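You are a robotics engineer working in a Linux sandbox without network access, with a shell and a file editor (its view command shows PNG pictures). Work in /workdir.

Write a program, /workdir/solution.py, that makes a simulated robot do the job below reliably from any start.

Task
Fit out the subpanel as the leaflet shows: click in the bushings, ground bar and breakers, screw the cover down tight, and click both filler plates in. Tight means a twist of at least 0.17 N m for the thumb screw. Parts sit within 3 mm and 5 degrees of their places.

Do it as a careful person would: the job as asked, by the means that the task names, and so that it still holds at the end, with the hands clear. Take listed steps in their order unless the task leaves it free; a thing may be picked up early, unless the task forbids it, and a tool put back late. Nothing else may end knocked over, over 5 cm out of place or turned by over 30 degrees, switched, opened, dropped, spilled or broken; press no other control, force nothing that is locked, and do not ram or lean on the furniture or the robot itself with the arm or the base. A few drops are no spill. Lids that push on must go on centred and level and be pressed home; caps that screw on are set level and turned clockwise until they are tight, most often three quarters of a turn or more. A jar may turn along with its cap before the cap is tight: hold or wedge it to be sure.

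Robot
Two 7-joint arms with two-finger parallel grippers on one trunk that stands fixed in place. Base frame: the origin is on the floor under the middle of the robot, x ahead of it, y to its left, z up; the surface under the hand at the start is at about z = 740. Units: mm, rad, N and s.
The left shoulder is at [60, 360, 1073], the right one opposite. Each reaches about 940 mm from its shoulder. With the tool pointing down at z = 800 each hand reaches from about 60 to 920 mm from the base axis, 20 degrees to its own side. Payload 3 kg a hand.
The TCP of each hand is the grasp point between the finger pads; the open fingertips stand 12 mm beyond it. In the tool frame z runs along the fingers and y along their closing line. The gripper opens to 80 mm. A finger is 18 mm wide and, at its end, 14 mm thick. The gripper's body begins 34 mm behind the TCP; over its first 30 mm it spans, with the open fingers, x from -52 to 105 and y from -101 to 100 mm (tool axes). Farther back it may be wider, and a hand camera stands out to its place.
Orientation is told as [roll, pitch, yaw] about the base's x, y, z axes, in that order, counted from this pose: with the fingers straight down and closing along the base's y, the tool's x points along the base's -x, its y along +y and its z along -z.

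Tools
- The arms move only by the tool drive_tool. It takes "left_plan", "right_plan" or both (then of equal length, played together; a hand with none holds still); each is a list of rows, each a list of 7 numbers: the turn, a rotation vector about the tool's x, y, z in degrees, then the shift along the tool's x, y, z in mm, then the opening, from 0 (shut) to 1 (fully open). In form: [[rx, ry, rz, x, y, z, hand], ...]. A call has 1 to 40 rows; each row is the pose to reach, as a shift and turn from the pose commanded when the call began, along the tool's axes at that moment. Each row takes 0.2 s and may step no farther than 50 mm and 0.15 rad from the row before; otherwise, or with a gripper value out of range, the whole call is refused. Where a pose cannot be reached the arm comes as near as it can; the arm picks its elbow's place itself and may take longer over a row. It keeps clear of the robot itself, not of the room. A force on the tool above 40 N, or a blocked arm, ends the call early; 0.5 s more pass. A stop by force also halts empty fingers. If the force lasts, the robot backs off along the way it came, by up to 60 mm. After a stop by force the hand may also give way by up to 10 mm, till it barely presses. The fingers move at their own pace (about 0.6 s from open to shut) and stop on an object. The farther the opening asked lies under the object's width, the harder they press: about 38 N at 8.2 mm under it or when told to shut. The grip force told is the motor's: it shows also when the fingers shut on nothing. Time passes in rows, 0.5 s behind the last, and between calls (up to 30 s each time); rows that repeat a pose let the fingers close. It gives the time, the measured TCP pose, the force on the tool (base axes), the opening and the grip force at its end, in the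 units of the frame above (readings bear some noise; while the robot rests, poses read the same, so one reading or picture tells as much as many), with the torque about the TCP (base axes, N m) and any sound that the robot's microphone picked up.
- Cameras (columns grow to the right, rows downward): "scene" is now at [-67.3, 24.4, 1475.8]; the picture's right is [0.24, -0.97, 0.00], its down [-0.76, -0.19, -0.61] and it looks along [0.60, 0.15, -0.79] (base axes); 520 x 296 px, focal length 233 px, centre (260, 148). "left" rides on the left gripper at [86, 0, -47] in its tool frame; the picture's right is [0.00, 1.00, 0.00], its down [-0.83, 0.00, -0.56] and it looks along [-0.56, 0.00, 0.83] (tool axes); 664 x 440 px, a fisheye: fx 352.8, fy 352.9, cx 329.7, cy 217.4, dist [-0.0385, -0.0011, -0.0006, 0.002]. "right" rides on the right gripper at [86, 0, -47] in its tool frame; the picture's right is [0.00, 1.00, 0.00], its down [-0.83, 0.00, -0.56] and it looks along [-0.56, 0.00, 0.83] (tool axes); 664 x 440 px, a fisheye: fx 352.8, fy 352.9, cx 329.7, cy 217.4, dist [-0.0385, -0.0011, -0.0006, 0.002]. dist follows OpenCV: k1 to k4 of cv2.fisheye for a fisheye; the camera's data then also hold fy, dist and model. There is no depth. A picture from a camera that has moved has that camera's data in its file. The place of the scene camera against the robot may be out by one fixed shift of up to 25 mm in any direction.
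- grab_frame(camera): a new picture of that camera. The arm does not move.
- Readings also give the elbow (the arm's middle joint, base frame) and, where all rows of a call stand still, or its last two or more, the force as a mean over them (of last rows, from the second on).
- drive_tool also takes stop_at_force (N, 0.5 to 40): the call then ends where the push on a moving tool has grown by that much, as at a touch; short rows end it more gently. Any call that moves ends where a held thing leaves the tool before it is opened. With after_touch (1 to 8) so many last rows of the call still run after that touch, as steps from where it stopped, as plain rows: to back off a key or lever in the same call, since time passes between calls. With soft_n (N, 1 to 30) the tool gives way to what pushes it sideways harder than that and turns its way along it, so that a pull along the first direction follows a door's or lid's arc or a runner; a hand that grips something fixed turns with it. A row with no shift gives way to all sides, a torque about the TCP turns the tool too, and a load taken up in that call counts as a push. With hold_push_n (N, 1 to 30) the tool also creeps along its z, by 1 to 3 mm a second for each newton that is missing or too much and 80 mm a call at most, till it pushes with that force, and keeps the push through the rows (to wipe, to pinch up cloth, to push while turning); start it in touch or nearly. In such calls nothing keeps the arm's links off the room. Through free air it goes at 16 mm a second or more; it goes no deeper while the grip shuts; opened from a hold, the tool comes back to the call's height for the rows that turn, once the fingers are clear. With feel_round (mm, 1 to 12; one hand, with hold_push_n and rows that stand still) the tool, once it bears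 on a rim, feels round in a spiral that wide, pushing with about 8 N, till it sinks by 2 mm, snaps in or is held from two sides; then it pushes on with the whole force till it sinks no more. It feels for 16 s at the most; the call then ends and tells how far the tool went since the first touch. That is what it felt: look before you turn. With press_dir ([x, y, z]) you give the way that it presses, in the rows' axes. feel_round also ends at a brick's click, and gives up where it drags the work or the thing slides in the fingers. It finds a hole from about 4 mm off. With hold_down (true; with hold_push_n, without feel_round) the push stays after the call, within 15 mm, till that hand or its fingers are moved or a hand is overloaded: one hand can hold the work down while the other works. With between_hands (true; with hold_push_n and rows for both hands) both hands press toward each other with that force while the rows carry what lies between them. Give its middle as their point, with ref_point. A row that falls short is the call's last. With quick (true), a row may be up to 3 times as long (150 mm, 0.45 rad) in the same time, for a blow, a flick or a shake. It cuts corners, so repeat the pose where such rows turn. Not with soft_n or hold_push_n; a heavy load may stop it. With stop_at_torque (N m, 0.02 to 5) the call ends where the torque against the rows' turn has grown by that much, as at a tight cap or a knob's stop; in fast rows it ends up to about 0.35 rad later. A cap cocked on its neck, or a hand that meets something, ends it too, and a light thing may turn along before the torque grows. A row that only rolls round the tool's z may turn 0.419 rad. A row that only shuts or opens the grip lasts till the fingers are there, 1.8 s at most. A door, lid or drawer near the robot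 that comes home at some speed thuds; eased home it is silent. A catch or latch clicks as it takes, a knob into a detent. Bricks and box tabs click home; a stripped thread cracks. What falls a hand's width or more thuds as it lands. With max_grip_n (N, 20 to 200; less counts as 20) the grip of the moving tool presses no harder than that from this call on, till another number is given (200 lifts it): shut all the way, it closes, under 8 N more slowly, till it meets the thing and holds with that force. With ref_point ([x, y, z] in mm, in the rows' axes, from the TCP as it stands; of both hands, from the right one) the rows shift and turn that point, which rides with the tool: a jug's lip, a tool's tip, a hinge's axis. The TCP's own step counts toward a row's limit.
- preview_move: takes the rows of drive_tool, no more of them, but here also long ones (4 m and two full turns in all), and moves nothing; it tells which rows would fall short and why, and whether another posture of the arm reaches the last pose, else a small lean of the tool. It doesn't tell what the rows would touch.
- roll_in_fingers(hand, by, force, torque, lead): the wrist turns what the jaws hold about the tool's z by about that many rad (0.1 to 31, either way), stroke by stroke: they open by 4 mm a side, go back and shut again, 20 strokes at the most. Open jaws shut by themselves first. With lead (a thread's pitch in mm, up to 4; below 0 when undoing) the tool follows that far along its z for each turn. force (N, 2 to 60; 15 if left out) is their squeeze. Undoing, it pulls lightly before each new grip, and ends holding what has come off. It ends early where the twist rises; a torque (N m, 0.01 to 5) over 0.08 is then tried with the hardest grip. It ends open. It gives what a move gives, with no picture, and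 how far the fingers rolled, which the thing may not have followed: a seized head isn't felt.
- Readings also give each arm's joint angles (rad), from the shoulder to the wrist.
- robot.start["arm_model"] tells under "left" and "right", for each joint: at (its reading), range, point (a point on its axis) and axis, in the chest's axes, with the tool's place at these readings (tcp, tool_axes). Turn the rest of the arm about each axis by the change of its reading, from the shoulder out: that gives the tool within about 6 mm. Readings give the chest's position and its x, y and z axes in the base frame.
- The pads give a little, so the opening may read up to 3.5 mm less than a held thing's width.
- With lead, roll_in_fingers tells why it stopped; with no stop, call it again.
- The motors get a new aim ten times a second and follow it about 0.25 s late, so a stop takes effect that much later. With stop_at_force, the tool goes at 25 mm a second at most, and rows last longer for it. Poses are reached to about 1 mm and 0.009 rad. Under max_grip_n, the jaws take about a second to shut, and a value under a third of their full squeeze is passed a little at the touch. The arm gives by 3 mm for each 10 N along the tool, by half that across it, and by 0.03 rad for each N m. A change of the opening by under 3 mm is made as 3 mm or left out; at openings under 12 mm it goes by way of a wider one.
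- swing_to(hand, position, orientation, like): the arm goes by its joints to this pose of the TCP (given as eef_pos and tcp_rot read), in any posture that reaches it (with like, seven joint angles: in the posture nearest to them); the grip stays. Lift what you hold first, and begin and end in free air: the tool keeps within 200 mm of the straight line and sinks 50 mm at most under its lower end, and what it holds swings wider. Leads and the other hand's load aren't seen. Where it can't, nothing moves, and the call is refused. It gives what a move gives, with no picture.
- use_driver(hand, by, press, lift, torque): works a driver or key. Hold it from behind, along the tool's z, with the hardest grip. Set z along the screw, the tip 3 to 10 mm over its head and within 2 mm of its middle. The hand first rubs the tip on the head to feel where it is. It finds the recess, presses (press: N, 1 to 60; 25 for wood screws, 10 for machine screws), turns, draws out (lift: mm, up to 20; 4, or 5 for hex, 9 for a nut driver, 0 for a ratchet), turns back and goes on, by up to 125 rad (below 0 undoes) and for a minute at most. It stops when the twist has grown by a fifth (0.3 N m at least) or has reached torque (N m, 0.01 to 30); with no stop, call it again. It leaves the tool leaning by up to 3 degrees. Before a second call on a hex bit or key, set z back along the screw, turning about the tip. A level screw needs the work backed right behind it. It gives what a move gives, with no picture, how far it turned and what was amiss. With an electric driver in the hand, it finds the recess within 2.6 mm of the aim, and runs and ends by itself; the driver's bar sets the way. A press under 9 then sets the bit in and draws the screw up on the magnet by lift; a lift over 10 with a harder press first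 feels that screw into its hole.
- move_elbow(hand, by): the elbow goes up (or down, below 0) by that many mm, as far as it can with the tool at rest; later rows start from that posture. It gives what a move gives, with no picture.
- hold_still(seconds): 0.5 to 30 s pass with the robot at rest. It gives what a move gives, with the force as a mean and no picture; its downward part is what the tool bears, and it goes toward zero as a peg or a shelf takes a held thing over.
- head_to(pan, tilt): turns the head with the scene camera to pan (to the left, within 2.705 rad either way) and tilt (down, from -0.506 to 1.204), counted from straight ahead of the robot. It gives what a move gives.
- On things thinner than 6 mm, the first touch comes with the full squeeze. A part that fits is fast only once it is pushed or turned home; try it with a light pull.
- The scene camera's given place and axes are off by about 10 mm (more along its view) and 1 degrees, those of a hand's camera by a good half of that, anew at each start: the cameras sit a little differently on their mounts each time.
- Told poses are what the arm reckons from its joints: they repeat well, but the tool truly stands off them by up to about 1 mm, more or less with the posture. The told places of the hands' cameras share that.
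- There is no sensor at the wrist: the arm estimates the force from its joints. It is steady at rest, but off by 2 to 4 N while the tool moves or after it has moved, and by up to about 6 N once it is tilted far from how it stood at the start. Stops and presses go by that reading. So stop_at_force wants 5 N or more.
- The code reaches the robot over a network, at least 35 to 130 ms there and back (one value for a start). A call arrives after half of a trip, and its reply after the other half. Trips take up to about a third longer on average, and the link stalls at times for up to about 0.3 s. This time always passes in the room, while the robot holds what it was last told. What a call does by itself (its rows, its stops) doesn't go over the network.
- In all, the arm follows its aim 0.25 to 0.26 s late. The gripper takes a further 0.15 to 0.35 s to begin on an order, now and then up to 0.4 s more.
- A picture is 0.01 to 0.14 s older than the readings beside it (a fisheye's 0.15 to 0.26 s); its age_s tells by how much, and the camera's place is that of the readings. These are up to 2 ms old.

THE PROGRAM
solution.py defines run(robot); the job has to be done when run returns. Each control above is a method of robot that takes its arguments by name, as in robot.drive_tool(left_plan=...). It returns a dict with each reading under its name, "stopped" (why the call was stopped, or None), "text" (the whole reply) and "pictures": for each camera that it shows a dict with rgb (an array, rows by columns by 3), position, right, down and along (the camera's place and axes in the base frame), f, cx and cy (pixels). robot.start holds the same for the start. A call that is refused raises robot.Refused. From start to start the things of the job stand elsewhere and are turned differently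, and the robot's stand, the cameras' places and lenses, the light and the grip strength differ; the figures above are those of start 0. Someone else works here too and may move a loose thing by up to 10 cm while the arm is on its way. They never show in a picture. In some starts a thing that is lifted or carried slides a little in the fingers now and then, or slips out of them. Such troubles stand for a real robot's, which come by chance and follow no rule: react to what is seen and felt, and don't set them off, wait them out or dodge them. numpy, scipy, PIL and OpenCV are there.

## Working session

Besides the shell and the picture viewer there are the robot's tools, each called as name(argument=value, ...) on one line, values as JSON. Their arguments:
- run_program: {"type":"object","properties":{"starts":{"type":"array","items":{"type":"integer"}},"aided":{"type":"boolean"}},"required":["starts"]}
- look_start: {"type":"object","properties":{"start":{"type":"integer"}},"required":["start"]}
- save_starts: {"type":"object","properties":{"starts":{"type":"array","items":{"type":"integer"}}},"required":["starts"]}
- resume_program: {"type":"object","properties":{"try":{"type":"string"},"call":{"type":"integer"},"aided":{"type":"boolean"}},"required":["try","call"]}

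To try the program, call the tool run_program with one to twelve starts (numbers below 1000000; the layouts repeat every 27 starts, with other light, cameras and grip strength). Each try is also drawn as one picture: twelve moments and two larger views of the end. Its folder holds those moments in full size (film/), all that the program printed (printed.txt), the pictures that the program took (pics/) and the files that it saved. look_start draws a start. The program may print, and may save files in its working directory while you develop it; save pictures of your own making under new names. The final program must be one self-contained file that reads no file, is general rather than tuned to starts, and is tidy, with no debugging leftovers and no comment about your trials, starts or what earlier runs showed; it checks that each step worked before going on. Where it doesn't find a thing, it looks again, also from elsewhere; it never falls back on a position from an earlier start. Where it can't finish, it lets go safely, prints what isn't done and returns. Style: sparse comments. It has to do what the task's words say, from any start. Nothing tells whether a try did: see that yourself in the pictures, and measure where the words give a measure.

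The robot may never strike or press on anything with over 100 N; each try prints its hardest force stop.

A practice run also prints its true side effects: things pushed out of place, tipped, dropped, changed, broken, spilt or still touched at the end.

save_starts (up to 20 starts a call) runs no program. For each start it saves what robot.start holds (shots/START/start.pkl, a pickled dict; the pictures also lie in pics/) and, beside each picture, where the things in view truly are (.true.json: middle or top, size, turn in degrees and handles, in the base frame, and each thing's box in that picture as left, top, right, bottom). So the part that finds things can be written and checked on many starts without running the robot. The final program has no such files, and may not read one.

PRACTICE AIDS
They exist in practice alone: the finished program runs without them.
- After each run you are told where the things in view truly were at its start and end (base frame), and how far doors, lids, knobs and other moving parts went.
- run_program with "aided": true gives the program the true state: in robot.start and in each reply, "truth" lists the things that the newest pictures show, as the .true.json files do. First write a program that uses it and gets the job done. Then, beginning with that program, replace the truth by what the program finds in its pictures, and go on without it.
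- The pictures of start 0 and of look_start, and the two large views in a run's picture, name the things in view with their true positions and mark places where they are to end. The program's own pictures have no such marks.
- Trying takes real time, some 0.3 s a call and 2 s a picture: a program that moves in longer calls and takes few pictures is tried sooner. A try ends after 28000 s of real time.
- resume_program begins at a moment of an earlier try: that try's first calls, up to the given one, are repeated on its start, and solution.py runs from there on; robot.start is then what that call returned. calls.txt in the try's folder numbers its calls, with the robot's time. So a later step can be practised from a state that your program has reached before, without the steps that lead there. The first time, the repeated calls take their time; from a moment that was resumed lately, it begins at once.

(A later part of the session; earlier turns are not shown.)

```bash
cd /workdir; cat src/f_plan.py
```

```text
# ---------------------------------------------------------------- grasps and seats

HOVER = 125.0
PLAY = 9.0
HAND_POINTS = np.vstack([solid.skin(9 if solid is not HAND[-1] else 16) for solid in HAND])
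HAND_CORNERS = np.vstack([solid.corners for solid in HAND[:3]])
BALL_POINTS = unit([p for p in itertools.product((-1, 0, 1), (-1, 0, 1), (-1, 0)) if any(p)])


@functools.lru_cache(None)
def finger_points(gap):
    return np.vstack([solid.skin(4.5) for solid in finger_solids(gap)])


def from_above(tips, x=0.0, y=0.0, flip=0):
    """The tool pointing down on a part and closing along its y, with the fingertips at that height."""
    return shift(x, y, tips + 12) @ turn(Z, flip * np.pi) @ pose(DOWN)


# The grasps that leave room for the fingers at each part's seat, with the width that they hold.
FITTING = {
    NARROW: [(from_above(41.7, 2, flip=flip), 42) for flip in (0, 1)],
    WIDE: [(from_above(41.7, flip=flip), 42) for flip in (0, 1)],
    BUSHING: [(from_above(18), 27.4)],
    BAR: [(from_above(8, x), 10) for x in (0, -8, 8)],
    SCREW: [(from_above(19.5), 24)],
    FILLER: [(from_above(8.3, 2.5, flip=flip), 24) for flip in (0, 1)],
    COVER: [(from_above(21.3, y=-44, flip=flip), 14) for flip in (0, 1)],
}
# The grasps by which a second hand may take a part over.
TAKING = {**FITTING, COVER: [], SCREW: [(from_above(17), 24)], BUSHING: [(from_above(12), 27.4)],
          BAR: [(from_above(4, x), 10) for x in (-15, 15, -30, 30, -42, 42)]}


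@functools.lru_cache(None)
def grasps(shape):
    """Tool poses in the shape's frame, with their widths, the skew that they bear, their costs, and a number
    shared by similar ones."""
    pad = np.array(list(itertools.product(np.arange(-8, 9, 2), [0], np.arange(-5, 12, 2))), np.float32)
    offsets = np.array([shift(-x, 0, -z) for x in (-6, -3, 0, 3, 6) for z in (-1, 2, 4, 6, 8, 10)])
    rows = [(T, width, 0, 0.1 * k, -1 - k) for k, (T, width) in enumerate(FITTING[shape])]
    ways = itertools.product(shape.pinches, (0,) if shape.round else (0, np.pi), np.arange(0, 360, 7.5) * DEG)
    for kind, ((centre, line, width, slack), flip, angle) in enumerate(ways):
        across = np.roll(line, 1)
        poses = pose(np.c_[np.cross(line, across), line, across], centre) @ turn(Z, flip) @ turn(Y, angle) @ offsets
        touch = np.array([shape.depth(apply(poses, pad + side * (width / 2 - 0.5) * Y)) < 0 for side in (1, -1)])
        for T, sides in zip(poses, touch.transpose(1, 0, 2)):
            if sides.sum(1).min() >= 6 and sides.sum() >= 20:
                contact = np.vstack([pad[side] for side in sides]).mean(0)
                lever = (apply(inv(T), shape.middle) - contact) * (1, 0, 1)
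                cost = 40 / sides.sum() + 0.02 * np.linalg.norm(lever) + 0.03 * np.linalg.norm(contact - 3 * Z)
                rows.append((T, width, slack * DEG, cost, kind))
    return [np.array(column) for column in zip(*rows)]


@dataclasses.dataclass(eq=False)
class Seat:
    name: str           # of the part that goes there
    shape: Shape
    place: str
    home: np.ndarray    # the part's pose there, in the box's frame
    ways: list = (np.eye(4),)   # poses in which it may be brought in, from home


def seats():
    """The leaflet's steps, as groups of seats that may be filled in any order."""
    spins = [turn(Z, a * DEG) for a in (90, -90, 80, -80, 100, -100)]
    bushings = [Seat(BUSHING.name, BUSHING, f"hole {k + 1}", shift(x, y, 4.5), spins) for k, (x, y) in enumerate(KNOCKOUTS)]
    bar = Seat(BAR.name, BAR, "its clips", shift(0, -75, 11), list(shift(0, -1, 0) @ turn(X, -12 * DEG) @ BAR.alike))
    breakers = [Seat(f"{colour} {shape.name}", shape, f"slot {slots[0] + 1}", shift(SLOTS[list(slots)].mean(), 0, 26))
                for colour, shape, slots in BREAKERS]
    cover = Seat(COVER.name, COVER, "the box", shift(0, 0, 61))
    screws = [Seat(SCREW.name, SCREW, f"corner {k + 1}", shift(x, y, 58), list(shift(0, 0, 4) @ SCREW.alike))
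              for k, (x, y) in enumerate(CORNERS)]
    fillers = [Seat(FILLER.name, FILLER, f"slot {k + 1}", shift(SLOTS[k], 0, 65.5)) for k in (10, 11)]
    return [bushings, *([seat] for seat in (bar, *breakers, cover)), screws, *([seat] for seat in fillers)]


# ---------------------------------------------------------------- planning

@dataclasses.dataclass(eq=False)
class Stop:
    """A tool pose for an arm, with the pose and posture from which it is approached, and the thing in hand."""
    arm: object
    T: np.ndarray
    before: np.ndarray
    q: np.ndarray
    cost: float
    hold: np.ndarray = None     # the thing's pose in the tool's frame
    width: float = 0.0
    opening: float = 0.0        # of the fingers, when clear of the thing
    seat: Seat = None


def awkwardness(poses):
    return 1.2 * np.arccos((-poses[..., 2, 2]).clip(-1, 1)) ** 2


def in_chunks(order, size, most):
    return [order[k:k + size] for k in range(0, min(len(order), most), size)]


def hands_apart(A, gap_a, B, gap_b):
    """How much two hands have to spare beyond a safe distance."""
    spare = np.inf
    for (T, gap), (U, other_gap) in (((A, gap_a), (B, gap_b)), ((B, gap_b), (A, gap_a))):
        fingers, body = (apply(inv(U) @ T, points) for points in (finger_points(gap), HAND_POINTS))
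        for points, solids, safe in ((fingers, finger_solids(other_gap), 2.5), (fingers, HAND, 6), (body, HAND, 8)):
            spare = min(spare, min(solid.depth(points).min() for solid in solids) - safe)
    return spare


def arms_apart(arm, q, other, other_q):
    """The gap between two arms, for postures of the first."""
    def balls(kinematics, postures):
        centres, radii = kinematics.balls(postures)
        hand = apply(kinematics.forward(postures)[0], [(0, -65, -70), (0, 65, -70), (85, 0, -65), (0, 0, -15)])
        return np.concatenate([centres, hand], axis=1), np.r_[radii, 55, 55, 30, 35]
    (a, ra), (b, rb) = balls(arm.kinematics, q), balls(other.kinematics, np.atleast_2d(other_q))
    gaps = np.linalg.norm(a[:, :, None] - b[:, None], axis=3) - ra[:, None] - rb
    return gaps[:, :-4].min((1, 2)), gaps.min((1, 2))


class Planner:
    """Finds grasps, places and ways for one thing among all the others."""

    def __init__(self, scene, arms, thing=None, without=(), banned=()):
        self.scene, self.arms, self.thing, self.banned = scene, arms, thing, banned
        self.others = [t for t in scene.things if t is not thing and t not in without]
        self.wide = scene.fixed.on(COARSE).with_things(self.others).widened(22)
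        self.random = np.random.default_rng(len(banned))

    def reliefs(self):
        relief = self.scene.fixed.on(FINE).with_things(self.others)
        return relief.widened(2), relief.widened(4), relief.widened(9)

    def crowding(self, poses, opening, own=None):
        """A cost for each tool pose that grows as the hand nears other things; infinite where it would touch."""
        tight, safe, roomy = self.reliefs
        cost, left = np.full(len(poses), np.inf), np.arange(len(poses))
        fingers = finger_points(round(opening))
        checks = [(safe, HAND_CORNERS, 3), (tight, fingers[::7], 1.8), (safe, HAND_POINTS[::9], 3),
                  (tight, fingers, 1.8), (safe, HAND_POINTS, 3)]
        if own:
            checks[2:2] = [(own, finger_points(round(opening - 6.5)), 0.2), (own, fingers, 0.2), (own, HAND_POINTS, 3)]
        for relief, points, least in checks:
            left = left[relief.clearance(apply(poses[left], points)) > least]
        cost[left] = (np.clip(3 - roomy.clearance(apply(poses[left], fingers[::2])), 0, 4) * 0.1
                      + np.clip(12 - roomy.clearance(apply(poses[left], HAND_POINTS[::2])), 0, 12) * 0.06)
        return cost

    def arm_room(self, arm, q):
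        centres, radii = arm.kinematics.balls(q)
        room = self.wide.clearance((centres[:, :, None] + radii[:, None, None] * BALL_POINTS).reshape(len(q), -1, 3))
        from_base = np.linalg.norm((centres[:, 3:] - arm.kinematics.points[0])[..., :2], axis=2).min(1) - 170
        from_other = np.linalg.norm((centres - arm.kinematics.points[0] * (1, -1, 1))[..., :2], axis=2) - radii - 170
        return np.min([room, from_base, from_other.min(1), centres[:, 3:, 0].min(1) - 110], axis=0)

    def reach(self, arm, poses, before=None):
        """Postures from which these tool poses are approached, and their costs; infinite if there is none."""
        before = raised(poses, HOVER) if before is None else before
        kinematics, cost = arm.kinematics, np.full(len(poses), np.inf)
        q, ok = kinematics.solve(poses)
        for side, T in self.banned:
            ok &= [side != arm.side or np.any(np.array(apart(T, U)) > (25, 0.3)) for U in poses]
        if ok.any():
            low = q[ok]
            q[ok], fine = kinematics.refine(before[ok], low)
            spare = np.minimum(*(np.minimum(p - kinematics.low, kinematics.high - p).min(1) for p in (low, q[ok])))
            fine &= (self.arm_room(arm, low) > 5) & (np.abs(q[ok] - low).max(1) < 0.9)
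            cost[ok] = np.where(fine, 3 * np.clip(0.45 - spare, 0, 1) + np.abs(low[:, 2]) * 0.3
                                + 2 * np.clip(0.3 - np.abs(np.sin(low[:, 5])), 0, 1), np.inf)
        return q, cost

    def ways(self, arm, goal):
        """Clear ways from the arm's posture to another, each as the postures to swing through."""
        kinematics, other = arm.kinematics, next(a for a in self.arms if a is not arm)
        points = [HAND_CORNERS, HAND_POINTS[::8], finger_points(round(arm.gap))[::12]]
        points = np.vstack(points + ([apply(arm.hold, arm.thing.shape.skin)] if arm.thing else []))

        def room(q):
            return np.min([self.wide.clearance(apply(kinematics.forward(q)[0], points)), self.arm_room(arm, q),
                           arms_apart(arm, q, other, other.q)[1] - 10], axis=0)

        def lifted(q, height):
            T = kinematics.forward(q[None])[0]
            return kinematics.refine(shift(-0.3 * height * (T[0, 0, 3] > 650), 0, height) @ T, q[None], 12)[0][0]

        def split(a, b):
            p = kinematics.forward(np.linspace(a, b, 13))[0][:, :3, 3]
            bent = np.linalg.norm(p - np.linspace(p[0], p[-1], 13), axis=1).max()
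            if bent < 110 and p[:, 2].min() > min(p[0, 2], p[-1, 2]) - 25:
                return [b]
            return split(a, (a + b) / 2) + split((a + b) / 2, b)

        least = min(15, room(np.array([arm.q, goal])).min() - 4)
        middle = (arm.q + goal) / 2
        options = itertools.chain(
            [[]], ([lifted(middle, h)] for h in (50, 120)),
            ([lifted(arm.q, h), lifted(goal, h)] for h in (60, 130, 220)),
            ([lifted(arm.q, 100), lifted(middle + self.random.normal(0, 0.3, 7), 150), lifted(goal, 100)] for _ in range(40)))
        for vias in options:
            legs = list(itertools.pairwise([arm.q, *vias, goal]))
            if all(room(np.linspace(a, b, int(np.abs(b - a).max() / 0.04) + 4)).min() > least for a, b in legs):
                yield [q for a, b in legs for q in split(a, b)]

    def viewpoint(self, arm, eye, target):
        """A tool pose and posture that put the arm's camera at the eye and turn it to the target."""
        along = unit(target - eye)
        right = unit(np.cross(along, Y))
        camera = pose(np.c_[right, np.cross(along, right), along], eye)
        poses = np.array([camera @ turn(Z, roll * DEG) @ turn(X, nod * DEG) @ inv(CAMERA)
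                          for roll in range(0, 360, 30) for nod in (0, 12)])
        q, cost = self.reach(arm, poses, poses)
        cost += 0.2 * np.abs(q - arm.q).sum(1) + 0.5 * awkwardness(poses)
        cost[self.wide.clearance(apply(poses, np.vstack([HAND_POINTS, finger_points(80)]))) < 25] = np.inf
        if np.isfinite(cost.min()):
            return poses[cost.argmin()], q[cost.argmin()]

    def picks(self, T, fitting=False, skewed=False):
        """Ways to take the thing up from a pose, the best first. A skewed hand turns the thing as it closes."""
        shape = self.thing.shape
        local, widths, slacks, costs, kinds = grasps(shape)
        turns, index = np.divmod(np.arange(shape.symmetry * len(local)), len(local))
        poses = T @ shape.alike[turns] @ local[index]
        good = (poses[:, 2, 2] < -0.15) & (np.abs(poses[:, 2, 1]) < (0.45 if not shape.round or abs(T[2, 2]) > 0.9 else 0.1))
        good &= (kinds[index] < 0) | (not fitting or shape is SCREW)
        good = np.flatnonzero(good)
        if skewed and len(good):
            good = self.random.choice(good, 60000)
        turns, index, poses = turns[good], index[good], poses[good]
        cost, openings = costs[index] + awkwardness(poses), widths[index] + PLAY
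        if skewed:
            yaw, lean = self.random.uniform(-1, 1, (2, len(poses))) * [slacks[index], np.minimum(slacks[index], 0.35)]
            skews = Rotation.from_rotvec(yaw[:, None] * Z) * Rotation.from_rotvec(lean[:, None] * np.cross(poses[:, :3, 1], Z))
            poses[:, :3, :3] = skews.as_matrix() @ poses[:, :3, :3]
            openings = np.minimum(openings + 8 * np.rint(self.random.uniform(0, 1 + 5 * np.abs(yaw))), 79)
            cost = cost + 1 + np.abs(yaw) + 2 * np.abs(lean)
        middle = apply(T, shape.middle)
        own = Relief(Grid(middle - shape.radius - 10, middle + shape.radius + 10, 0.5)).with_things([Thing(shape, T)])
        near = np.array([arm.kinematics.may_reach(poses) for arm in self.arms])
        cost[~near.any(0)] = np.inf
        for opening in np.unique(openings):
            some = np.flatnonzero(np.isfinite(cost) & (openings == opening))
            cost[some] += self.crowding(poses[some], opening, own)
        picks = []
        for arm, within in zip(self.arms, near):
            order = np.argsort(cost)[:np.isfinite(cost).sum()]
            order = order[within[order]]
            groups = kinds[index[order]] * 100 + turns[order]
            rank = np.array([np.sum(groups[:k] == group) for k, group in enumerate(groups[:4000])], int)
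            for chosen in (order[:4000][rank == 0][:300], order[:4000][rank > 0][::-1][:300]):
                postures, strain = self.reach(arm, poses[chosen])
                strain += 0.001 * np.clip(-arm.sign * middle[1], 0, None)
                picks += [Stop(arm, poses[k], raised(poses[k], HOVER), q, cost[k] + extra, inv(local[index[k]]),
                               widths[index[k]], openings[k])
                          for k, q, extra in zip(chosen, postures, strain) if np.isfinite(extra)]
                if np.isfinite(strain).sum() > 5:
                    break
        return sorted(picks, key=lambda pick: pick.cost)

    def to_seat(self, arm, hold, width, seats):
        """The best way to bring the held thing into one of the seats, if its hold allows that."""
        shape = self.thing.shape
        if shape is not SCREW:
            spin = shape.alike if shape.round else [np.eye(4)]
            errors = [inv(T) @ S @ inv(hold) for T, w in FITTING[shape] for S in spin if abs(w - width) < 1]
            if not any(np.linalg.norm(rotvec(E)) < 0.09 and np.all(np.abs(E[:3, 3]) < (4, 3, 2.2)) for E in errors):
                return None
        options = [(seat, self.scene.box.T @ seat.home @ T @ inv(hold)) for seat in seats for T in seat.ways]
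        poses = np.array([T for _, T in options])
        postures, cost = self.reach(arm, poses)
        cost += np.array([0.02 * k for seat in seats for k in range(len(seat.ways))]) * (shape is not SCREW)
        if shape is SCREW:
            cost += self.crowding(poses, width + PLAY) + 2 * awkwardness(poses)
        k = cost.argmin()
        if np.isfinite(cost[k]):
            return Stop(arm, poses[k], raised(poses[k], HOVER), postures[k], cost[k], hold, width, width + PLAY,
                        options[k][0])

    def direct(self, T, seats):
        """A pick from this pose that goes straight into a seat."""
        best, known = None, {}
        for pick in self.picks(T, fitting=True):
            key = (pick.arm, pick.hold.round(1).tobytes())
            if best and pick.cost > best.cost or key not in known and len(known) > 30:
                break
            if key not in known:
                known[key] = self.to_seat(pick.arm, pick.hold, pick.width, seats)
            if known[key] and (not best or pick.cost + known[key].cost < best.cost):
                best = dataclasses.replace(pick, cost=pick.cost + known[key].cost)
        return best

    def rests_for(self, hold, width, upright):
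        """The ways of resting in which a hand with this hold can set the thing down, each with a cost."""
        shape, found = self.thing.shape, []
        for k, rest in enumerate(shape.rests[:1] if upright else shape.rests):
            for T in rest @ (shape.alike if shape.symmetry > 1 and abs(rest[2, 2]) < 0.9 else shape.alike[:1]):
                T = shape.settled(T, 0)
                tool = T @ inv(hold)
                if abs(tool[2, 1]) < 0.2 and tool[2, 2] < -0.1:
                    body, tips = (apply(tool, points)[:, 2].min() for points in (HAND_CORNERS, finger_points(round(width))))
                    if body > 4 and tips > -0.5:
                        unsteady = k == 0 and shape is SCREW or k > 2
                        found.append((awkwardness(tool) + 4 / body + (k > 0) + 3 * unsteady, raised(T, max(0, 2 - tips))))
        return sorted(found, key=lambda rest: rest[0])

    def spots(self):
        """Free places on the table, with a cost that favours room and nearness to both arms."""
        taken = (self.reliefs[0].on(TABLE).heights > 0) | ~self.scene.open
        taken[:15] = True
        places = Grid((250, -560), (700, 620), 30).points(TABLE_Z).reshape(-1, 3)
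        room = TABLE.read(ndimage.distance_transform_edt(~taken) * TABLE.cell, places) - self.thing.shape.radius
        cost = np.linalg.norm(places[:, :2] - (390, self.scene.box.T[1, 3] / 2), axis=1) / 250 + np.clip(70 - room, 0, 70) / 30
        return places[room > 12], cost[room > 12]

    def to_table(self, arm, hold, width, upright=False, wanted=None, away=None):
        """A way to set the held thing down, in a pose that is wanted, or away from a place."""
        places, costs = self.spots
        if away is not None:
            distance = np.linalg.norm(places[:, :2] - away[:2], axis=1)
            costs = 0.5 * costs + 10 * (distance < 190) + (np.abs(places[:, 1] - self.scene.box.T[1, 3] / 2) < 150)
        yaws = np.array([turn(Z, a * DEG) for a in range(0, 360, 15)])
        for _, rest in self.rests_for(hold, width, upright)[:2]:
            k, j = np.divmod(np.arange(len(places) * len(yaws)), len(yaws))
            poses = (yaws @ rest @ inv(hold))[j]
            poses[:, :3, 3] += places[k]
            cost, tries = costs[k] + self.random.random(len(k)) * 0.4, 0
            for some in in_chunks(np.argsort(cost), 250, 3000):
                total = cost[some] + self.crowding(raised(poses[some], 0.8), width + PLAY + 6) * 2
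                some, total = some[np.isfinite(total)], total[np.isfinite(total)]
                postures, strain = self.reach(arm, poses[some])
                for n in np.argsort(total + strain)[:min(np.isfinite(strain).sum(), 6)]:
                    T, tries = poses[some[n]], tries + 1
                    if not wanted or wanted(T @ hold):
                        return Stop(arm, T, raised(T, HOVER), postures[n], total[n] + strain[n], hold, width, width + PLAY + 3)
                if tries > 15:
                    break

    def takes(self, hold, width):
        """Grasps by which the other hand can take the thing over, each with a cost."""
        shape, giver, found = self.thing.shape, inv(hold), []
        for (T, w), S in itertools.product(TAKING[shape], shape.alike[::max(1, shape.symmetry // 12)]):
            if (S @ T)[:3, 2] @ giver[:3, 2] > 0.35:
                continue
            spare = np.inf
            for back, opened in ((0, False), (0, True), (12, True), (30, True), (60, True)):
                off, more = shift(0, 0, -back), opened * (PLAY + 3)
                spare = min(spare, hands_apart(giver, round(width), S @ T @ off, round(w + more)))
                if spare > 0 and opened:
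                    spare = min(spare, hands_apart(giver @ off, round(width + more), S @ T, round(w)))
                if spare <= 0:
                    break
            if spare > 0:
                found.append((2 / (1 + spare) + 0.02 * abs(T[0, 3]), S @ T, w))
        return sorted(found, key=lambda take: take[0])

    def to_hand(self, arm, hold, width):
        """Where both hands meet to pass the thing over: the giver's stop and the taker's."""
        other = next(a for a in self.arms if a is not arm)
        for _, take, taken_width in self.takes(hold, width)[:4]:
            poses = np.tile(np.eye(4), (6000, 1, 1))
            poses[:, :3, :3] = Rotation.random(len(poses), rng=self.random).as_matrix()
            poses = poses @ shift(-self.thing.shape.middle)
            poses[:, :3, 3] += self.random.uniform((380, -100, 930), (520, 100, 1000), (len(poses), 3))
            tools = poses @ inv(hold), poses @ take
            cost = -sum(T[:, :3, 2] @ unit((0.25, -0.7 * a.sign, -0.65)) for T, a in zip(tools, (arm, other)))
            for some in in_chunks(np.argsort(cost), 150, 900):
                back = [T[some] @ shift(0, 0, -110) for T in tools]
                (q, strain), (other_q, other_strain) = (
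                    self.reach(a, T[some], B) for a, T, B in zip((arm, other), tools, back))
                total = cost[some] + strain + other_strain
                for n in np.argsort(total)[:np.isfinite(total).sum()]:
                    give, grab = (T[some[n]] for T in tools)
                    there = [a.kinematics.refine(T[None], p[n:n + 1])[0] for a, T, p in ((arm, give, q), (other, grab, other_q))]
                    room = min(self.wide.clearance(apply(T, HAND_POINTS)) for T in (give, grab))
                    if room > 50 and min(arms_apart(arm, there[0], other, there[1])[0],
                                         arms_apart(other, there[1], arm, there[0])[0]) > 10:
                        return (Stop(arm, give, back[0][n], there[0][0], total[n], hold, width, width + PLAY + 3),
                                Stop(other, grab, back[1][n], other_q[n], total[n], inv(take), taken_width,
                                     taken_width + PLAY + 3))

    def turning(self, picks):
        """The picks after which the thing can be stood upright, the best first."""
        rated = [(pick.cost + rests[0][0], k) for k, pick in enumerate(picks[:400] if self.thing.shape is not SCREW else ())
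                 for rests in [self.rests_for(pick.hold, pick.width, True)] if rests]
        return [picks[k] for _, k in sorted(rated)]

    def passing(self, picks):
        """The picks after which the other hand can take the thing over, the best first."""
        if self.thing.shape in (NARROW, WIDE) and abs(self.thing.T[2, 1]) < 0.7 and self.thing.T[2, 2] > -0.7:
            return []
        rated = []
        for k, pick in enumerate(picks[:60]):
            rated += [(pick.cost + take[0], k) for take in self.takes(pick.hold, pick.width)[:1]]
            if len(rated) >= 8:
                break
        return [picks[k] for _, k in sorted(rated)]

    def onward(self, arm, hold, width, seats, passed=False):
        """What to do next with the held thing, as one stop or as the two stops of a pass."""
        def promising(T):
            picks = self.picks(T)
            return (any(pick.T[2, 2] > -0.95 for pick in self.turning(picks)[:3]) or self.passing(picks)
                    or self.direct(T, seats))

        pick = Stop(arm, None, None, None, 0, hold, width)
        return (self.to_seat(arm, hold, width, seats)
                or self.turning([pick]) and self.to_table(arm, hold, width, True, lambda T: self.direct(T, seats))
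                or not passed and self.passing([pick]) and self.to_hand(arm, hold, width)
                or self.to_table(arm, hold, width, wanted=promising) or self.to_table(arm, hold, width))

    def first_pick(self, seats, skewed=False):
        """The pick that takes the thing farthest on its way into a seat, or None."""
        picks = self.picks(self.thing.T, skewed=skewed)
        for pick in self.turning(picks)[:4]:
            if self.to_table(pick.arm, pick.hold, pick.width, True, lambda T: self.direct(T, seats)):
                return pick
        for pick in self.passing(picks)[:3] if not skewed else ():
            if self.to_hand(pick.arm, pick.hold, pick.width):
                return pick
        return self.moving(picks)

    def moving(self, picks):
        """The best of the picks for just putting the thing elsewhere."""
        rated = [(pick.cost + rests[0][0], k) for k, pick in enumerate(picks[:100])
                 for rests in [self.rests_for(pick.hold, pick.width, False)] if rests]
        return next((picks[k] for _, k in sorted(rated)[:5] if self.to_table(picks[k].arm, picks[k].hold, picks[k].width)), None)

    def blockers(self):
        """The loose things whose removal would let a hand at the thing."""
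        def free_without(things):
            planner = Planner(self.scene, self.arms, self.thing, things, self.banned)
            return planner.picks(self.thing.T) or planner.picks(self.thing.T, skewed=True)

        def distance(other):
            return np.linalg.norm(other.middle - self.thing.middle) - other.shape.radius

        near = sorted((t for t in self.scene.loose if t is not self.thing and distance(t) < 140), key=distance)
        if not near or not free_without(near):
            return []
        for other in near[::-1]:
            if len(near) > 1 and free_without([t for t in near if t is not other]):
                near.remove(other)
        return near


def choose(scene, arms, seats, banned=()):
    """The thing to handle next for these seats, its pick, and the thing that it is to make room for, if any."""
    planners = [Planner(scene, arms, t, banned=banned) for t in scene.loose if t.name == seats[0].name]
    direct = [(pick, p.thing) for p in planners for pick in [p.direct(p.thing.T, seats)] if pick]
    if direct:
        pick, thing = min(direct, key=lambda option: option[0].cost)
        return thing, pick, None
    for skewed in (False, True):
        for planner in planners:
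            pick = planner.first_pick(seats, skewed)
            if pick:
                return planner.thing, pick, None
    queue, seen = [(p, p.thing) for p in planners], [p.thing for p in planners]
    for planner, goal in queue:
        for thing in planner.blockers() if len(seen) < 12 else ():
            if thing not in seen:
                other = Planner(scene, arms, thing, banned=banned)
                pick = other.moving(other.picks(thing.T)) or other.moving(other.picks(thing.T, skewed=True))
                if pick:
                    return thing, pick, goal
                queue.append((other, goal))
                seen.append(thing)
```

```bash
cd /workdir; cat src/g_job.py
```

```text
# ---------------------------------------------------------------- the job

def view_pose(x, y, height, heading, slant):
    """The tool pose that has the hand's camera at this place, looking that far off the vertical."""
    return (shift(x, y, TABLE_Z + height) @ turn(Z, heading * DEG) @ turn(Y, (34.2 - slant) * DEG) @ pose(DOWN)
            @ shift(-CAMERA[:3, 3]))


CALIBRATION = ([(370 - 86 * np.cos(a * DEG), 100 - 86 * np.sin(a * DEG), 167, a, 34.2) for a in (-90, 0, 90, 180)]
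               + [(370 + 50 * np.cos(a * DEG), 100 + 50 * np.sin(a * DEG), 240, a, 0) for a in (135, 45, -45, -135)])
OVERVIEW = {
    "left": [(570, 100, 330, -90, 5), (780, 80, 410, 180, 5), (820, 300, 410, 180, 0), (800, 520, 400, 180, 10),
             (600, 330, 330, 90, 10), (600, 620, 330, -90, 10), (330, 560, 330, 0, 20), (330, 320, 330, 0, 25)],
    "right": [(330, -80, 330, 30, 20), (570, -100, 330, 90, 10), (790, -90, 410, 180, 5), (850, -280, 410, 180, -5),
              (830, -500, 400, 180, 10), (600, -330, 330, -90, 5), (600, -580, 330, 90, 20), (330, -320, 330, 0, 25),
              (330, -560, 330, 20, 20)],
}
IN_THE_PADS = [1, 3, 5]     # a held thing can only turn about the closing line and slide along the pads


# How each part goes in: the height over its seat at which it is still free, the height under which it has
# entered, the places to try in the box's frame, and how far to feel round from each.
Entry = collections.namedtuple("Entry", "free entered offsets spiral")
ENTRIES = {
    BUSHING: Entry(12, 3.8, [(0, 0), (0, -2)], 4),
    BAR: Entry(15, 6.5, [(0, 0), (1.4, 0), (-1.4, 0), (0, -1.5), (2.8, -0.7), (-2.8, -0.7), (1.4, -1.5), (-1.4, -1.5)], 0),
    NARROW: Entry(18, 3.0, [(1.2, 0), (2.5, 0)], 3),
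    WIDE: Entry(18, 3.0, [(0.8, 0), (2.5, 0)], 3),
    COVER: Entry(18, 2.0, [(-0.5, 0), (-1, 1), (-1, -1)], 3),
    SCREW: Entry(15, 4.0, [(0, 0), (1, 1)], 4),
    FILLER: Entry(12, 3.0, [(0, 0), (1, 0)], 3),
}


class Job:
    def __init__(self, robot):
        self.robot, self.scene, self.banned = robot, Scene(), []
        self.arms = [Arm(robot, side) for side in ("left", "right")]
        self.groups = seats()

    def other(self, arm):
        return next(a for a in self.arms if a is not arm)

    def planner(self):
        return Planner(self.scene, self.arms, next((a.thing for a in self.arms if a.thing), None), banned=self.banned)

    # ------------------------------------------------------------ getting about

    def swing(self, arm, T, q):
        for _ in range(4):
            way = next(itertools.islice(self.planner().ways(arm, q), _, None), None)
            if way is None:
                break
            try:
                for via in way[:-1]:
                    arm.swing(arm.kinematics.forward(via[None])[0][0], via)
                arm.swing(T, q)
            except self.robot.Refused:
                continue
            if apart(arm.T, T)[0] < 12:
                return
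        raise Trouble(f"the {arm.side} arm finds no clear way")

    def park(self, arm):
        T = shift(300, 680 * arm.sign, 1080) @ pose(DOWN)
        if apart(arm.T, T)[0] > 30:
            self.swing(arm, T, arm.kinematics.solve(T)[0][0])

    def travel(self, arm, T, q):
        self.park(self.other(arm))
        self.swing(arm, T, q)

    def clear_off(self, arm):
        """Lifts a hand, with whatever it holds, well over the work."""
        height = np.clip(TABLE_Z + 170 - arm.T[2, 3], 0, HOVER)
        if height > 5 and arm.go(raised(arm.T, min(25, height)), 8, stop_at_force=20):
            arm.rise(height - min(25, height))

    # ------------------------------------------------------------ looking

    def pictures_from(self, arm, places):
        views = []
        for T, q in places:
            try:
                self.travel(arm, T, q)
            except Lost:
                raise
            except Trouble:
                continue
            views.append(arm.look())
        return views

    def survey(self):
        """Pictures of the whole table; the first round also shows how the cameras sit."""
        views = []
        for arm in self.arms:
            fresh = not arm.mount.any()
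            poses = np.array([view_pose(*place) for place in CALIBRATION * fresh + OVERVIEW[arm.side]])
            postures, found = arm.kinematics.solve(poses)
            mine = self.pictures_from(arm, zip(poses[found], postures[found]))
            if fresh:
                arm.calibrate(mine)
            views += mine
        if not self.scene.box and not self.scene.find_large(views):
            raise Trouble("the box or its cover is not to be seen")
        self.scene.find_parts(views)
        for place in self.scene.doubtful(views)[:6]:
            if self.scene.lacking():
                self.look_round(place)

    def look_round(self, place):
        """Looks at a place from several sides and brings the scene up to date there."""
        planner, target, views = self.planner(), np.r_[place[:2], TABLE_Z], []
        start = planner.random.uniform(0, 2 * np.pi)
        for arm in sorted(self.arms, key=lambda a: -a.sign * (place[1] - 20)):
            for radius, height in ((100, 270), (200, 330)):
                for a in start + np.arange(5) * 0.4 * np.pi:
                    eye = target + (radius * np.cos(a), radius * np.sin(a), height)
                    found = len(views) < 5 and planner.viewpoint(arm, eye, target)
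                    views += self.pictures_from(arm, [found] if found else [])
            if len(views) >= 3:
                break
        if views:
            self.scene.find_parts(views, target)

    def note(self, *_):
        pass

    # ------------------------------------------------------------ handling

    def grip(self, thing, stop, goal):
        arm = stop.arm
        error = inv(arm.T) @ goal
        arm.set_fingers(0)
        if not arm.holds(stop.width):
            arm.set_fingers(stop.opening)
            raise Trouble(f"the {arm.side} hand did not get hold of the {thing.name}")
        slid = np.zeros(6)
        slid[IN_THE_PADS] = np.r_[rotvec(error), error[:3, 3]][IN_THE_PADS]
        arm.thing, arm.hold, arm.width = thing, twist(slid) @ stop.hold, stop.width

    def release(self, arm, opening):
        arm.thing.T = arm.T @ arm.hold
        arm.thing = None
        arm.set_fingers(opening)

    def pick(self, thing, stop):
        arm, planned, name = stop.arm, thing.T, thing.name
        self.travel(arm, stop.before, stop.q)
        arm.opening = stop.opening
        arm.go(stop.before)
        if not self.scene.confirm(thing, [arm.look()]):
            raise Trouble(f"the {name} is not where it was")
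        self.note("pick", thing, thing.T, thing.share, inv(planned) @ thing.T)
        moved = thing.T @ inv(planned) if not thing.shape.round or abs(planned[2, 2]) < 0.9 else shift(thing.T[:3, 3] - planned[:3, 3])
        goal = moved @ stop.T
        if thing.name != name or np.any(np.array(apart(goal, stop.T)) > (4, 0.08)):
            return False
        arm.go(raised(goal, 75))
        if not arm.lower(goal):
            raise Trouble(f"the {arm.side} hand met something on its way to the {name}")
        self.grip(thing, stop, goal)
        arm.rise(15, 5)
        arm.rise(HOVER - 15, 25)
        return True

    def put_down(self, stop):
        arm, thing = stop.arm, stop.arm.thing
        self.travel(arm, stop.before, stop.q)
        arm.go(raised(stop.T, 75), 25)
        if not arm.lower(raised(stop.T, 14)):
            raise Trouble(f"the {thing.name} met something on its way down")
        arm.rise(-16, 1.5, stop_at_force=5)
        self.note("down", None, None, arm.T[2, 3] - stop.T[2, 3], inv(stop.T) @ arm.T)
        self.release(arm, stop.opening)
        thing.T = thing.shape.settled(stop.T @ stop.hold, TABLE_Z)
        arm.rise(30, 8)
        arm.rise(HOVER - 30)

    def pass_over(self, give, take):
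        giver, taker, thing = give.arm, take.arm, give.arm.thing
        self.travel(giver, give.T, give.q)
        giver.settle(give.T)
        self.swing(taker, take.before, take.q)
        taker.opening = take.opening
        goal = giver.T @ giver.hold @ inv(take.hold)
        taker.settle(goal @ shift(0, 0, -45))
        if not taker.lower(goal):
            taker.step(shift(0, 0, -100), 20)
            raise Trouble("the hands met in passing")
        self.grip(thing, take, goal)
        self.release(giver, give.opening)
        giver.step(shift(0, 0, -25), 8)
        giver.step(shift(0, 0, -75))
        taker.step(shift(0, 0, -30), 10)
        self.park(giver)

    # ------------------------------------------------------------ fitting

    def enter(self, arm, goal):
        """Feels the held part into its seat. Those that are gripped deep enough are clicked in at once."""
        shape, axes = arm.thing.shape, self.scene.box.T[:3, :2]
        entry = ENTRIES[shape]
        beside = shift(axes @ (3 if shape in (NARROW, WIDE) else 0, 0)) @ goal
        arm.settle(raised(beside, 80))
        if not arm.lower(raised(beside, entry.free + 4)):
            return False
        for offset in entry.offsets:
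            arm.settle(raised(shift(axes @ offset) @ goal, entry.free))
            arm.feel(entry.free + 4)
            self.note("feel", arm.thing, None, arm.T[2, 3] - goal[2, 3], shift((arm.T - goal)[:3, 3] @ self.scene.box.T[:3, :3]))
            for _ in range(2 * bool(entry.spiral)):
                if arm.T[2, 3] - goal[2, 3] > entry.entered:
                    arm.feel_round(entry.spiral)
                    self.note("round", arm.thing, None, arm.T[2, 3] - goal[2, 3], shift((arm.T - goal)[:3, 3] @ self.scene.box.T[:3, :3]))
            height = arm.T[2, 3] - goal[2, 3]
            if shape in (NARROW, WIDE, FILLER):
                if height < entry.entered + 6 and self.press(arm) and arm.T[2, 3] - goal[2, 3] < entry.entered + 5:
                    return True
            elif height < entry.entered:
                return True
            arm.go(raised(arm.T, max(goal[2, 3] + entry.free - arm.T[2, 3], 0) + 5), 5)
        return False

    def press(self, arm, force=30):
        """Pushes down hard; returns whether something has clicked."""
        arm.rise(-force / 2.2 - 3, 1.5, stop_at_force=force)
        self.note("press", None, None, arm.clicked, arm.T)
        return arm.clicked

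    def press_home(self, arm, T, top):
        """Presses a part that lies in its seat with the shut fingertips."""
        planner = self.planner()
        poses = np.array([T @ from_above(top, flip=flip) for flip in (0, 1)])
        postures, cost = planner.reach(arm, poses)
        k = (cost + np.abs(postures - arm.q).sum(1)).argmin()
        if not np.isfinite(cost[k]):
            return False
        if np.abs(postures[k] - arm.q).max() > 0.5:
            self.clear_off(arm)
            self.travel(arm, raised(poses[k], HOVER), postures[k])
        arm.go(raised(poses[k], 50))
        arm.set_fingers(0)
        arm.lower(raised(poses[k], 9))
        arm.feel(14)
        self.note("touch", None, None, arm.T[2, 3] - poses[k][2, 3], arm.T)
        self.press(arm)
        arm.rise(25, 10)
        return arm.clicked

    def screw_down(self, arm, T):
        """Turns a screw that stands in its hole till it is tight."""
        upright = np.array([T @ S @ from_above(21) for S in SCREW.alike])
        postures, cost = self.planner().reach(arm, upright)
        k = (cost + np.abs(postures[:, 6])).argmin()
        self.travel(arm, raised(upright[k], HOVER), postures[k])
        arm.opening = 36
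        arm.go(raised(upright[k], 30))
        arm.settle(raised(upright[k], 15))
        if not arm.lower(upright[k]):
            raise Trouble("the fingers met the screw")
        for _ in range(4):
            arm.read(self.robot.roll_in_fingers(hand=arm.side, by=20, torque=0.22, lead=1.0))
            self.note("roll", None, None, arm.stopped, arm.T)
            if arm.stopped:
                break
        arm.set_fingers(0)
        tight = not arm.send([turn(Z, 0.03 * k) for k in range(1, 21)], stop_at_torque=0.35) and arm.stopped
        self.note("twist", None, None, arm.stopped, arm.T)
        arm.set_fingers(36)
        return tight

    def draw_back(self, arm, way):
        """Takes the open hand off a part in the box, edging toward the box's middle if it catches."""
        goal, inward = shift(way) @ arm.T, unit((self.scene.box.middle - arm.T[:3, 3]) * (1, 1, 0))
        for k in range(4):
            if arm.go(shift(2 * k * inward) @ goal, 6, stop_at_force=12):
                return
            arm.go(shift(2 * inward - Z) @ arm.T)

    def install(self, stop):
        arm, thing, shape, box = stop.arm, stop.arm.thing, stop.seat.shape, self.scene.box.T
        self.travel(arm, stop.before, stop.q)
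        arm.clicked = False
        if not self.enter(arm, stop.T):
            raise Trouble(f"the {thing.name} does not go into {stop.seat.place}")
        arm.rise(1.5)
        self.release(arm, stop.width + (3.5 if shape is BUSHING else 6))
        self.draw_back(arm, -30 * arm.T[:3, 2] if shape is BAR else 30 * Z)
        seated = box @ stop.seat.home
        done = arm.clicked or shape is COVER
        if shape is BAR:
            arm.rise(25)
            done = self.press_home(arm, seated @ shift(0, 2, 0) @ turn(Z, np.pi / 2), 16)
        elif shape is BUSHING and not done:
            done = self.press_home(arm, seated @ turn(Z, np.pi / 2), 23)
        elif shape is SCREW:
            self.clear_off(arm)
            done = self.screw_down(arm, shift(*thing.T[:2, 3], seated[2, 3] + 6))
        self.clear_off(arm)
        thing.T = self.scene.box.T @ stop.seat.home
        self.scene.loose.remove(thing)
        self.scene.fitted.append(thing)
        if not done:
            print(f"the {thing.name} in {stop.seat.place} did not click or tighten")

    # ------------------------------------------------------------ the order of work

    def advance(self, group):
        """Takes one part a step on its way into one of a group's seats."""
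        choice = choose(self.scene, self.arms, group, self.banned)
        if not choice:
            raise Trouble(f"no hand can get at a {group[0].name}")
        thing, stop, hindered = choice
        self.focus, self.attempt, arm = thing.middle, stop, stop.arm
        if not self.pick(thing, stop):
            return
        planner = self.planner()
        if hindered:
            stop = planner.to_table(arm, arm.hold, arm.width, away=hindered.middle)
        else:
            stop = planner.onward(arm, arm.hold, arm.width, group)
        if isinstance(stop, tuple):
            self.pass_over(*stop)
            arm = self.other(arm)
            stop = planner.onward(arm, arm.hold, arm.width, group, passed=True)
        if not stop:
            raise Trouble(f"there is nowhere to take the {thing.name}")
        self.attempt = stop
        if stop.seat:
            self.install(stop)
            group.remove(stop.seat)
        else:
            self.put_down(stop)

    def recover(self, trouble):
        print(trouble)
        for arm in self.arms:
            if arm.thing and not arm.holds(arm.width):
                self.focus = arm.T[:3, 3]
                self.scene.loose.remove(arm.thing)
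                arm.thing = None
        for arm in self.arms:
            self.clear_off(arm)
        for arm in self.arms:
            if arm.thing:
                self.put_down(self.planner().to_table(arm, arm.hold, arm.width))
        self.look_round(self.focus)

    def run(self):
        if not self.scene.box:
            self.survey()
        while self.groups:
            troubles = 0
            for _ in range(12 * len(self.groups[0])):
                if not self.groups[0] or troubles > 3:
                    break
                try:
                    self.advance(self.groups[0])
                except Trouble as trouble:
                    troubles += 1
                    self.recover(trouble)
            for seat in self.groups.pop(0):
                print(f"not done: {seat.name} in {seat.place}")
        for arm in self.arms:
            self.park(arm)


def run(robot):
    Job(robot).run()
```

```bash
cd /workdir; ls runs | tail -12; cut -c1-170 runs/027_start61/printed.txt | head -150
```

```text
023_start70
023_start80
024_start54
024_start55
024_start56
024_start57
025_start70
026_start70
027_start61
027_start64
027_start67
027_start70
   refused swing_to it found no way there; nothing moved
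   refused swing_to it found no way there; nothing moved
   refused swing_to it found no way there; nothing moved
   refused swing_to it found no way there; nothing moved
== call 99 t=149 wall=224 orange double breaker
  pick orange double breaker left [ 441. -182.  765.] tilt 37 w 41.0 
   [105|31] pick 0.64 [-0.  -0.8 -0.5] [ 0.3  0.  -0. ]
  put_down  left [372. -41. 764.] tilt 37 w 41.0 
   [114|31] down 0.2 [-0.2  0.3 -0.4] [-0.   0.1  0. ]
== call 117 t=210 wall=262 orange double breaker
  pick orange double breaker right [346.   3. 758.] tilt 44 w 42.0 
   [124|32] pick 0.74 [ 0.  -0.1  0.8] [ 0.1  0.  -0. ]
  put_down  right [340. -50. 797.] tilt 45 w 42.0 
   [133|32] down 1.44 [-0.9  0.5 -1.1] [-0.2 -0.3  0.2]
== call 136 t=248 wall=292 orange double breaker
  pick orange double breaker left [340. -50. 794.] tilt 0 w 42.0 
   [143|33] pick 0.86 [0.4 1.  0. ] [  0.    0.  179.7]
== call 143 t=262 wall=301 orange double breaker
  pick orange double breaker left [340. -51. 794.] tilt 0 w 42.0 
   [147|34] pick 0.92 [ 0.3 -0.   0. ] [ 0.  -0.  -0.2]
  install  left [590.  76. 820.] tilt 0 w 42.0 slot 1
   [162|34] feel 1.4 [ 1.5 -0.1  1.4] [0. 0. 0.]
      [163] drive_tool heard: snap
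   [163|34] press True [-93.   -0.1  79.9]
== call 168 t=303 wall=335 green double breaker
  pick green double breaker right [ 732. -328.  762.] tilt 0 w 41.0 
   [174|35] pick 0.8 [ 0.  -0.2 -0.3] [-0.1 -0.   0. ]
  put_down  right [372.  84. 763.] tilt 0 w 41.0 
   [183|35] down 2.0 [ 0.3  0.3 -2. ] [-0.  -0.1 -0.2]
== call 186 t=335 wall=361 green double breaker
  pick green double breaker right [325.  85. 758.] tilt 22 w 42.0 
   [191|36] pick 0.86 [ 0.  -0.6  0.6] [-0.5  0.   0. ]
  put_down  right [340.  10. 794.] tilt 67 w 42.0 
   [201|36] down 1.86 [ 1.6 -0.2 -1. ] [ 0.1 -0.3 -0.2]
== call 204 t=370 wall=386 green double breaker
  pick green double breaker left [340.  10. 794.] tilt 0 w 42.0 
   [211|37] pick 1.0 [0. 1. 0.] [   0.     0.  -179.5]
== call 211 t=383 wall=393 green double breaker
  pick green double breaker right [341.  10. 794.] tilt 0 w 42.0 
   [218|38] pick 1.0 [0.9 0.1 0. ] [-0.   0.   0.1]
      [220] drive_tool stopped in row 8 (right hand): the force on the tool passed its limit at 40 N (the readings are from after the stop); the commanded pose is now the
  install  right [590.  38. 821.] tilt 0 w 42.0 slot 3
   [233|38] feel 6.3 [0.5 0.6 6.3] [0. 0. 0.]
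      [234] drive_tool stopped in row 2 (right hand): it sank and bears again, or is held from two sides; the commanded pose is now the measured one
   [234|38] round 1.1 [1.1 0.  1.1] [0. 0. 0.]
      [235] drive_tool heard: snap
   [235|38] press True [-56.2  -0.1  80.6]
== call 240 t=432 wall=426 red breaker
  pick red breaker right [ 699. -529.  756.] tilt 15 w 42 
   [244|39] pick 0.8 [ 0.  -0.4  0.1] [ 0.2 -0.   0. ]
  put_down  right [342. -13. 793.] tilt 74 w 42 
   [255|39] down 2.16 [ 2.   0.5 -0.9] [ 0.4  0.2 -0. ]
== call 258 t=466 wall=451 red breaker
  pick red breaker right [341. -18. 794.] tilt 0 w 42 
   [263|40] pick 0.92 [ 1.7  0.3 -0. ] [-0.  -0.   0.4]
      [267] drive_tool stopped in row 3 (right hand): the held thing left the tool; the commanded pose is now the measured one
the red breaker slipped out of the right hand
== call 284 t=499 wall=483 red breaker
  pick red breaker right [ 559. -249.  760.] tilt 7 w 41 
the red breaker is not where it was
== call 305 t=525 wall=511 red breaker
no hand can get at a red breaker
== call 320 t=547 wall=532 red breaker
no hand can get at a red breaker
not done: red breaker in slot 5
== call 335 t=569 wall=553 yellow breaker
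  pick yellow breaker right [ 750. -206.  758.] tilt 15 w 42 
   [339|62] pick 0.74 [ 0.   0.5 -0.4] [-0.2 -0.  -0. ]
the right hand met something on its way to the yellow breaker
== call 359 t=610 wall=582 yellow breaker
  pick yellow breaker right [ 751. -206.  758.] tilt 15 w 42 
   [363|68] pick 0.73 [ 0.   0.2 -0.7] [-0.1 -0.  -0. ]
the right hand met something on its way to the yellow breaker
== call 383 t=647 wall=609 yellow breaker
  pick yellow breaker right [ 752. -206.  758.] tilt 15 w 42 
   [387|74] pick 0.72 [ 0.   0.1 -0.4] [-0.5 -0.  -0. ]
the right hand met something on its way to the yellow breaker
== call 407 t=684 wall=636 yellow breaker
  pick yellow breaker right [ 753. -206.  758.] tilt 15 w 42 
   [411|80] pick 0.74 [ 0.  -0.  -0.3] [-0.4 -0.  -0. ]
the right hand met something on its way to the yellow breaker
not done: yellow breaker in slot 6
== call 431 t=721 wall=663 blue breaker
  pick blue breaker right [ 344. -460.  756.] tilt 15 w 42 
   [436|86] pick 0.79 [-0.  -0.1  0.1] [-0.1 -0.   0. ]
the right hand met something on its way to the blue breaker
== call 457 t=758 wall=688 blue breaker
  pick blue breaker right [ 344. -459.  756.] tilt 14 w 42 
   [462|92] pick 0.79 [-0.  -0.4  0.5] [-0.1  0.   0. ]
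the right hand met something on its way to the blue breaker
== call 483 t=794 wall=712 blue breaker
  pick blue breaker right [ 344. -459.  756.] tilt 14 w 42 
   [488|98] pick 0.77 [-0.  -0.   0.4] [ 0.  0. -0.]
the right hand met something on its way to the blue breaker
== call 509 t=829 wall=735 blue breaker
  pick blue breaker right [ 343. -458.  756.] tilt 14 w 42 
   [514|104] pick 0.78 [-0.  -0.1  0.4] [-0.2  0.   0. ]
the right hand met something on its way to the blue breaker
not done: blue breaker in slot 7
== call 535 t=864 wall=758 red breaker
no hand can get at a red breaker
== call 550 t=880 wall=770 red breaker
no hand can get at a red breaker
== call 565 t=895 wall=782 red breaker
no hand can get at a red breaker
== call 580 t=911 wall=794 red breaker
no hand can get at a red breaker
not done: red breaker in slot 8
== call 595 t=926 wall=805 yellow breaker
  pick yellow breaker right [ 753. -206.  758.] tilt 15 w 42 
   [599|130] pick 0.74 [ 0.   0.2 -0.3] [-0.2 -0.  -0. ]
the right hand met something on its way to the yellow breaker
== call 619 t=961 wall=834 yellow breaker
  pick yellow breaker right [ 753. -205.  758.] tilt 15 w 42 
   [623|136] pick 0.74 [0.  0.4 0. ] [-0.2 -0.  -0. ]
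  put_down  right [342. -12. 794.] tilt 74 w 42 
   [633|136] down 0.76 [ 0.7 -0.1 -0.2] [-0.4  0.2 -0. ]
== call 636 t=994 wall=856 yellow breaker
  pick yellow breaker right [341. -18. 794.] tilt 0 w 42 
   [641|137] pick 0.91 [-2.8 -0.6  0. ] [-0.   0.  -0.4]
  install  right [590. -69. 821.] tilt 0 w 42 slot 9
      [647] swing_to heard: thud
      [647] swing_to stopped (right hand): the held thing left the tool; the commanded pose is now the measured one
the yellow breaker slipped out of the right hand
== call 662 t=1027 wall=884 yellow breaker
  pick yellow breaker right [ 681. -457.  757.] tilt 22 w 42 
   [666|143] pick 0.82 [ 0.   0.5 -0.1] [0.1 0.  0. ]
the right hand met something on its way to the yellow breaker
== call 686 t=1062 wall=911 yellow breaker
  pick yellow breaker right [ 681. -457.  757.] tilt 22 w 42 
   [690|149] pick 0.81 [0.  0.4 0.2] [0.2 0.  0. ]
  put_down  right [ 370. -102.  794.] tilt 67 w 42 
   [700|149] down 2.17 [ 1.8  0.6 -1.3] [-0.1  0.   0.2]
== call 703 t=1093 wall=934 yellow breaker
  pick yellow breaker left [ 370. -108.  794.] tilt 0 w 42 
   [710|150] pick 0.91 [ 0.6  0.8 -0. ] [-0.  -0.  -0.4]
  install  left [590. -68. 820.] tilt 0 w 42 slot 9
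   [725|150] feel 0.9 [ 1.7 -0.1  0.9] [0. 0. 0.]
      [726] drive_tool heard: snap
   [726|150] press True [51.1 -0.5 80. ]
== call 731 t=1140 wall=972 blue breaker
  pick blue breaker right [ 343. -458.  756.] tilt 15 w 42 
   [738|151] pick 0.74 [-0.  -0.1  0.2] [-0.1  0.   0. ]
the right hand met something on its way to the blue breaker
== call 759 t=1178 wall=999 blue breaker
  pick blue breaker right [ 343. -457.  756.] tilt 15 w 42 
   [764|157] pick 0.77 [ 0.  -0.3  0.1] [-0.4  0.   0. ]
the right hand met something on its way to the blue breaker
== call 785 t=1213 wall=1022 blue breaker
  pick blue breaker right [ 342. -457.  758.] tilt 15 w 42 
```

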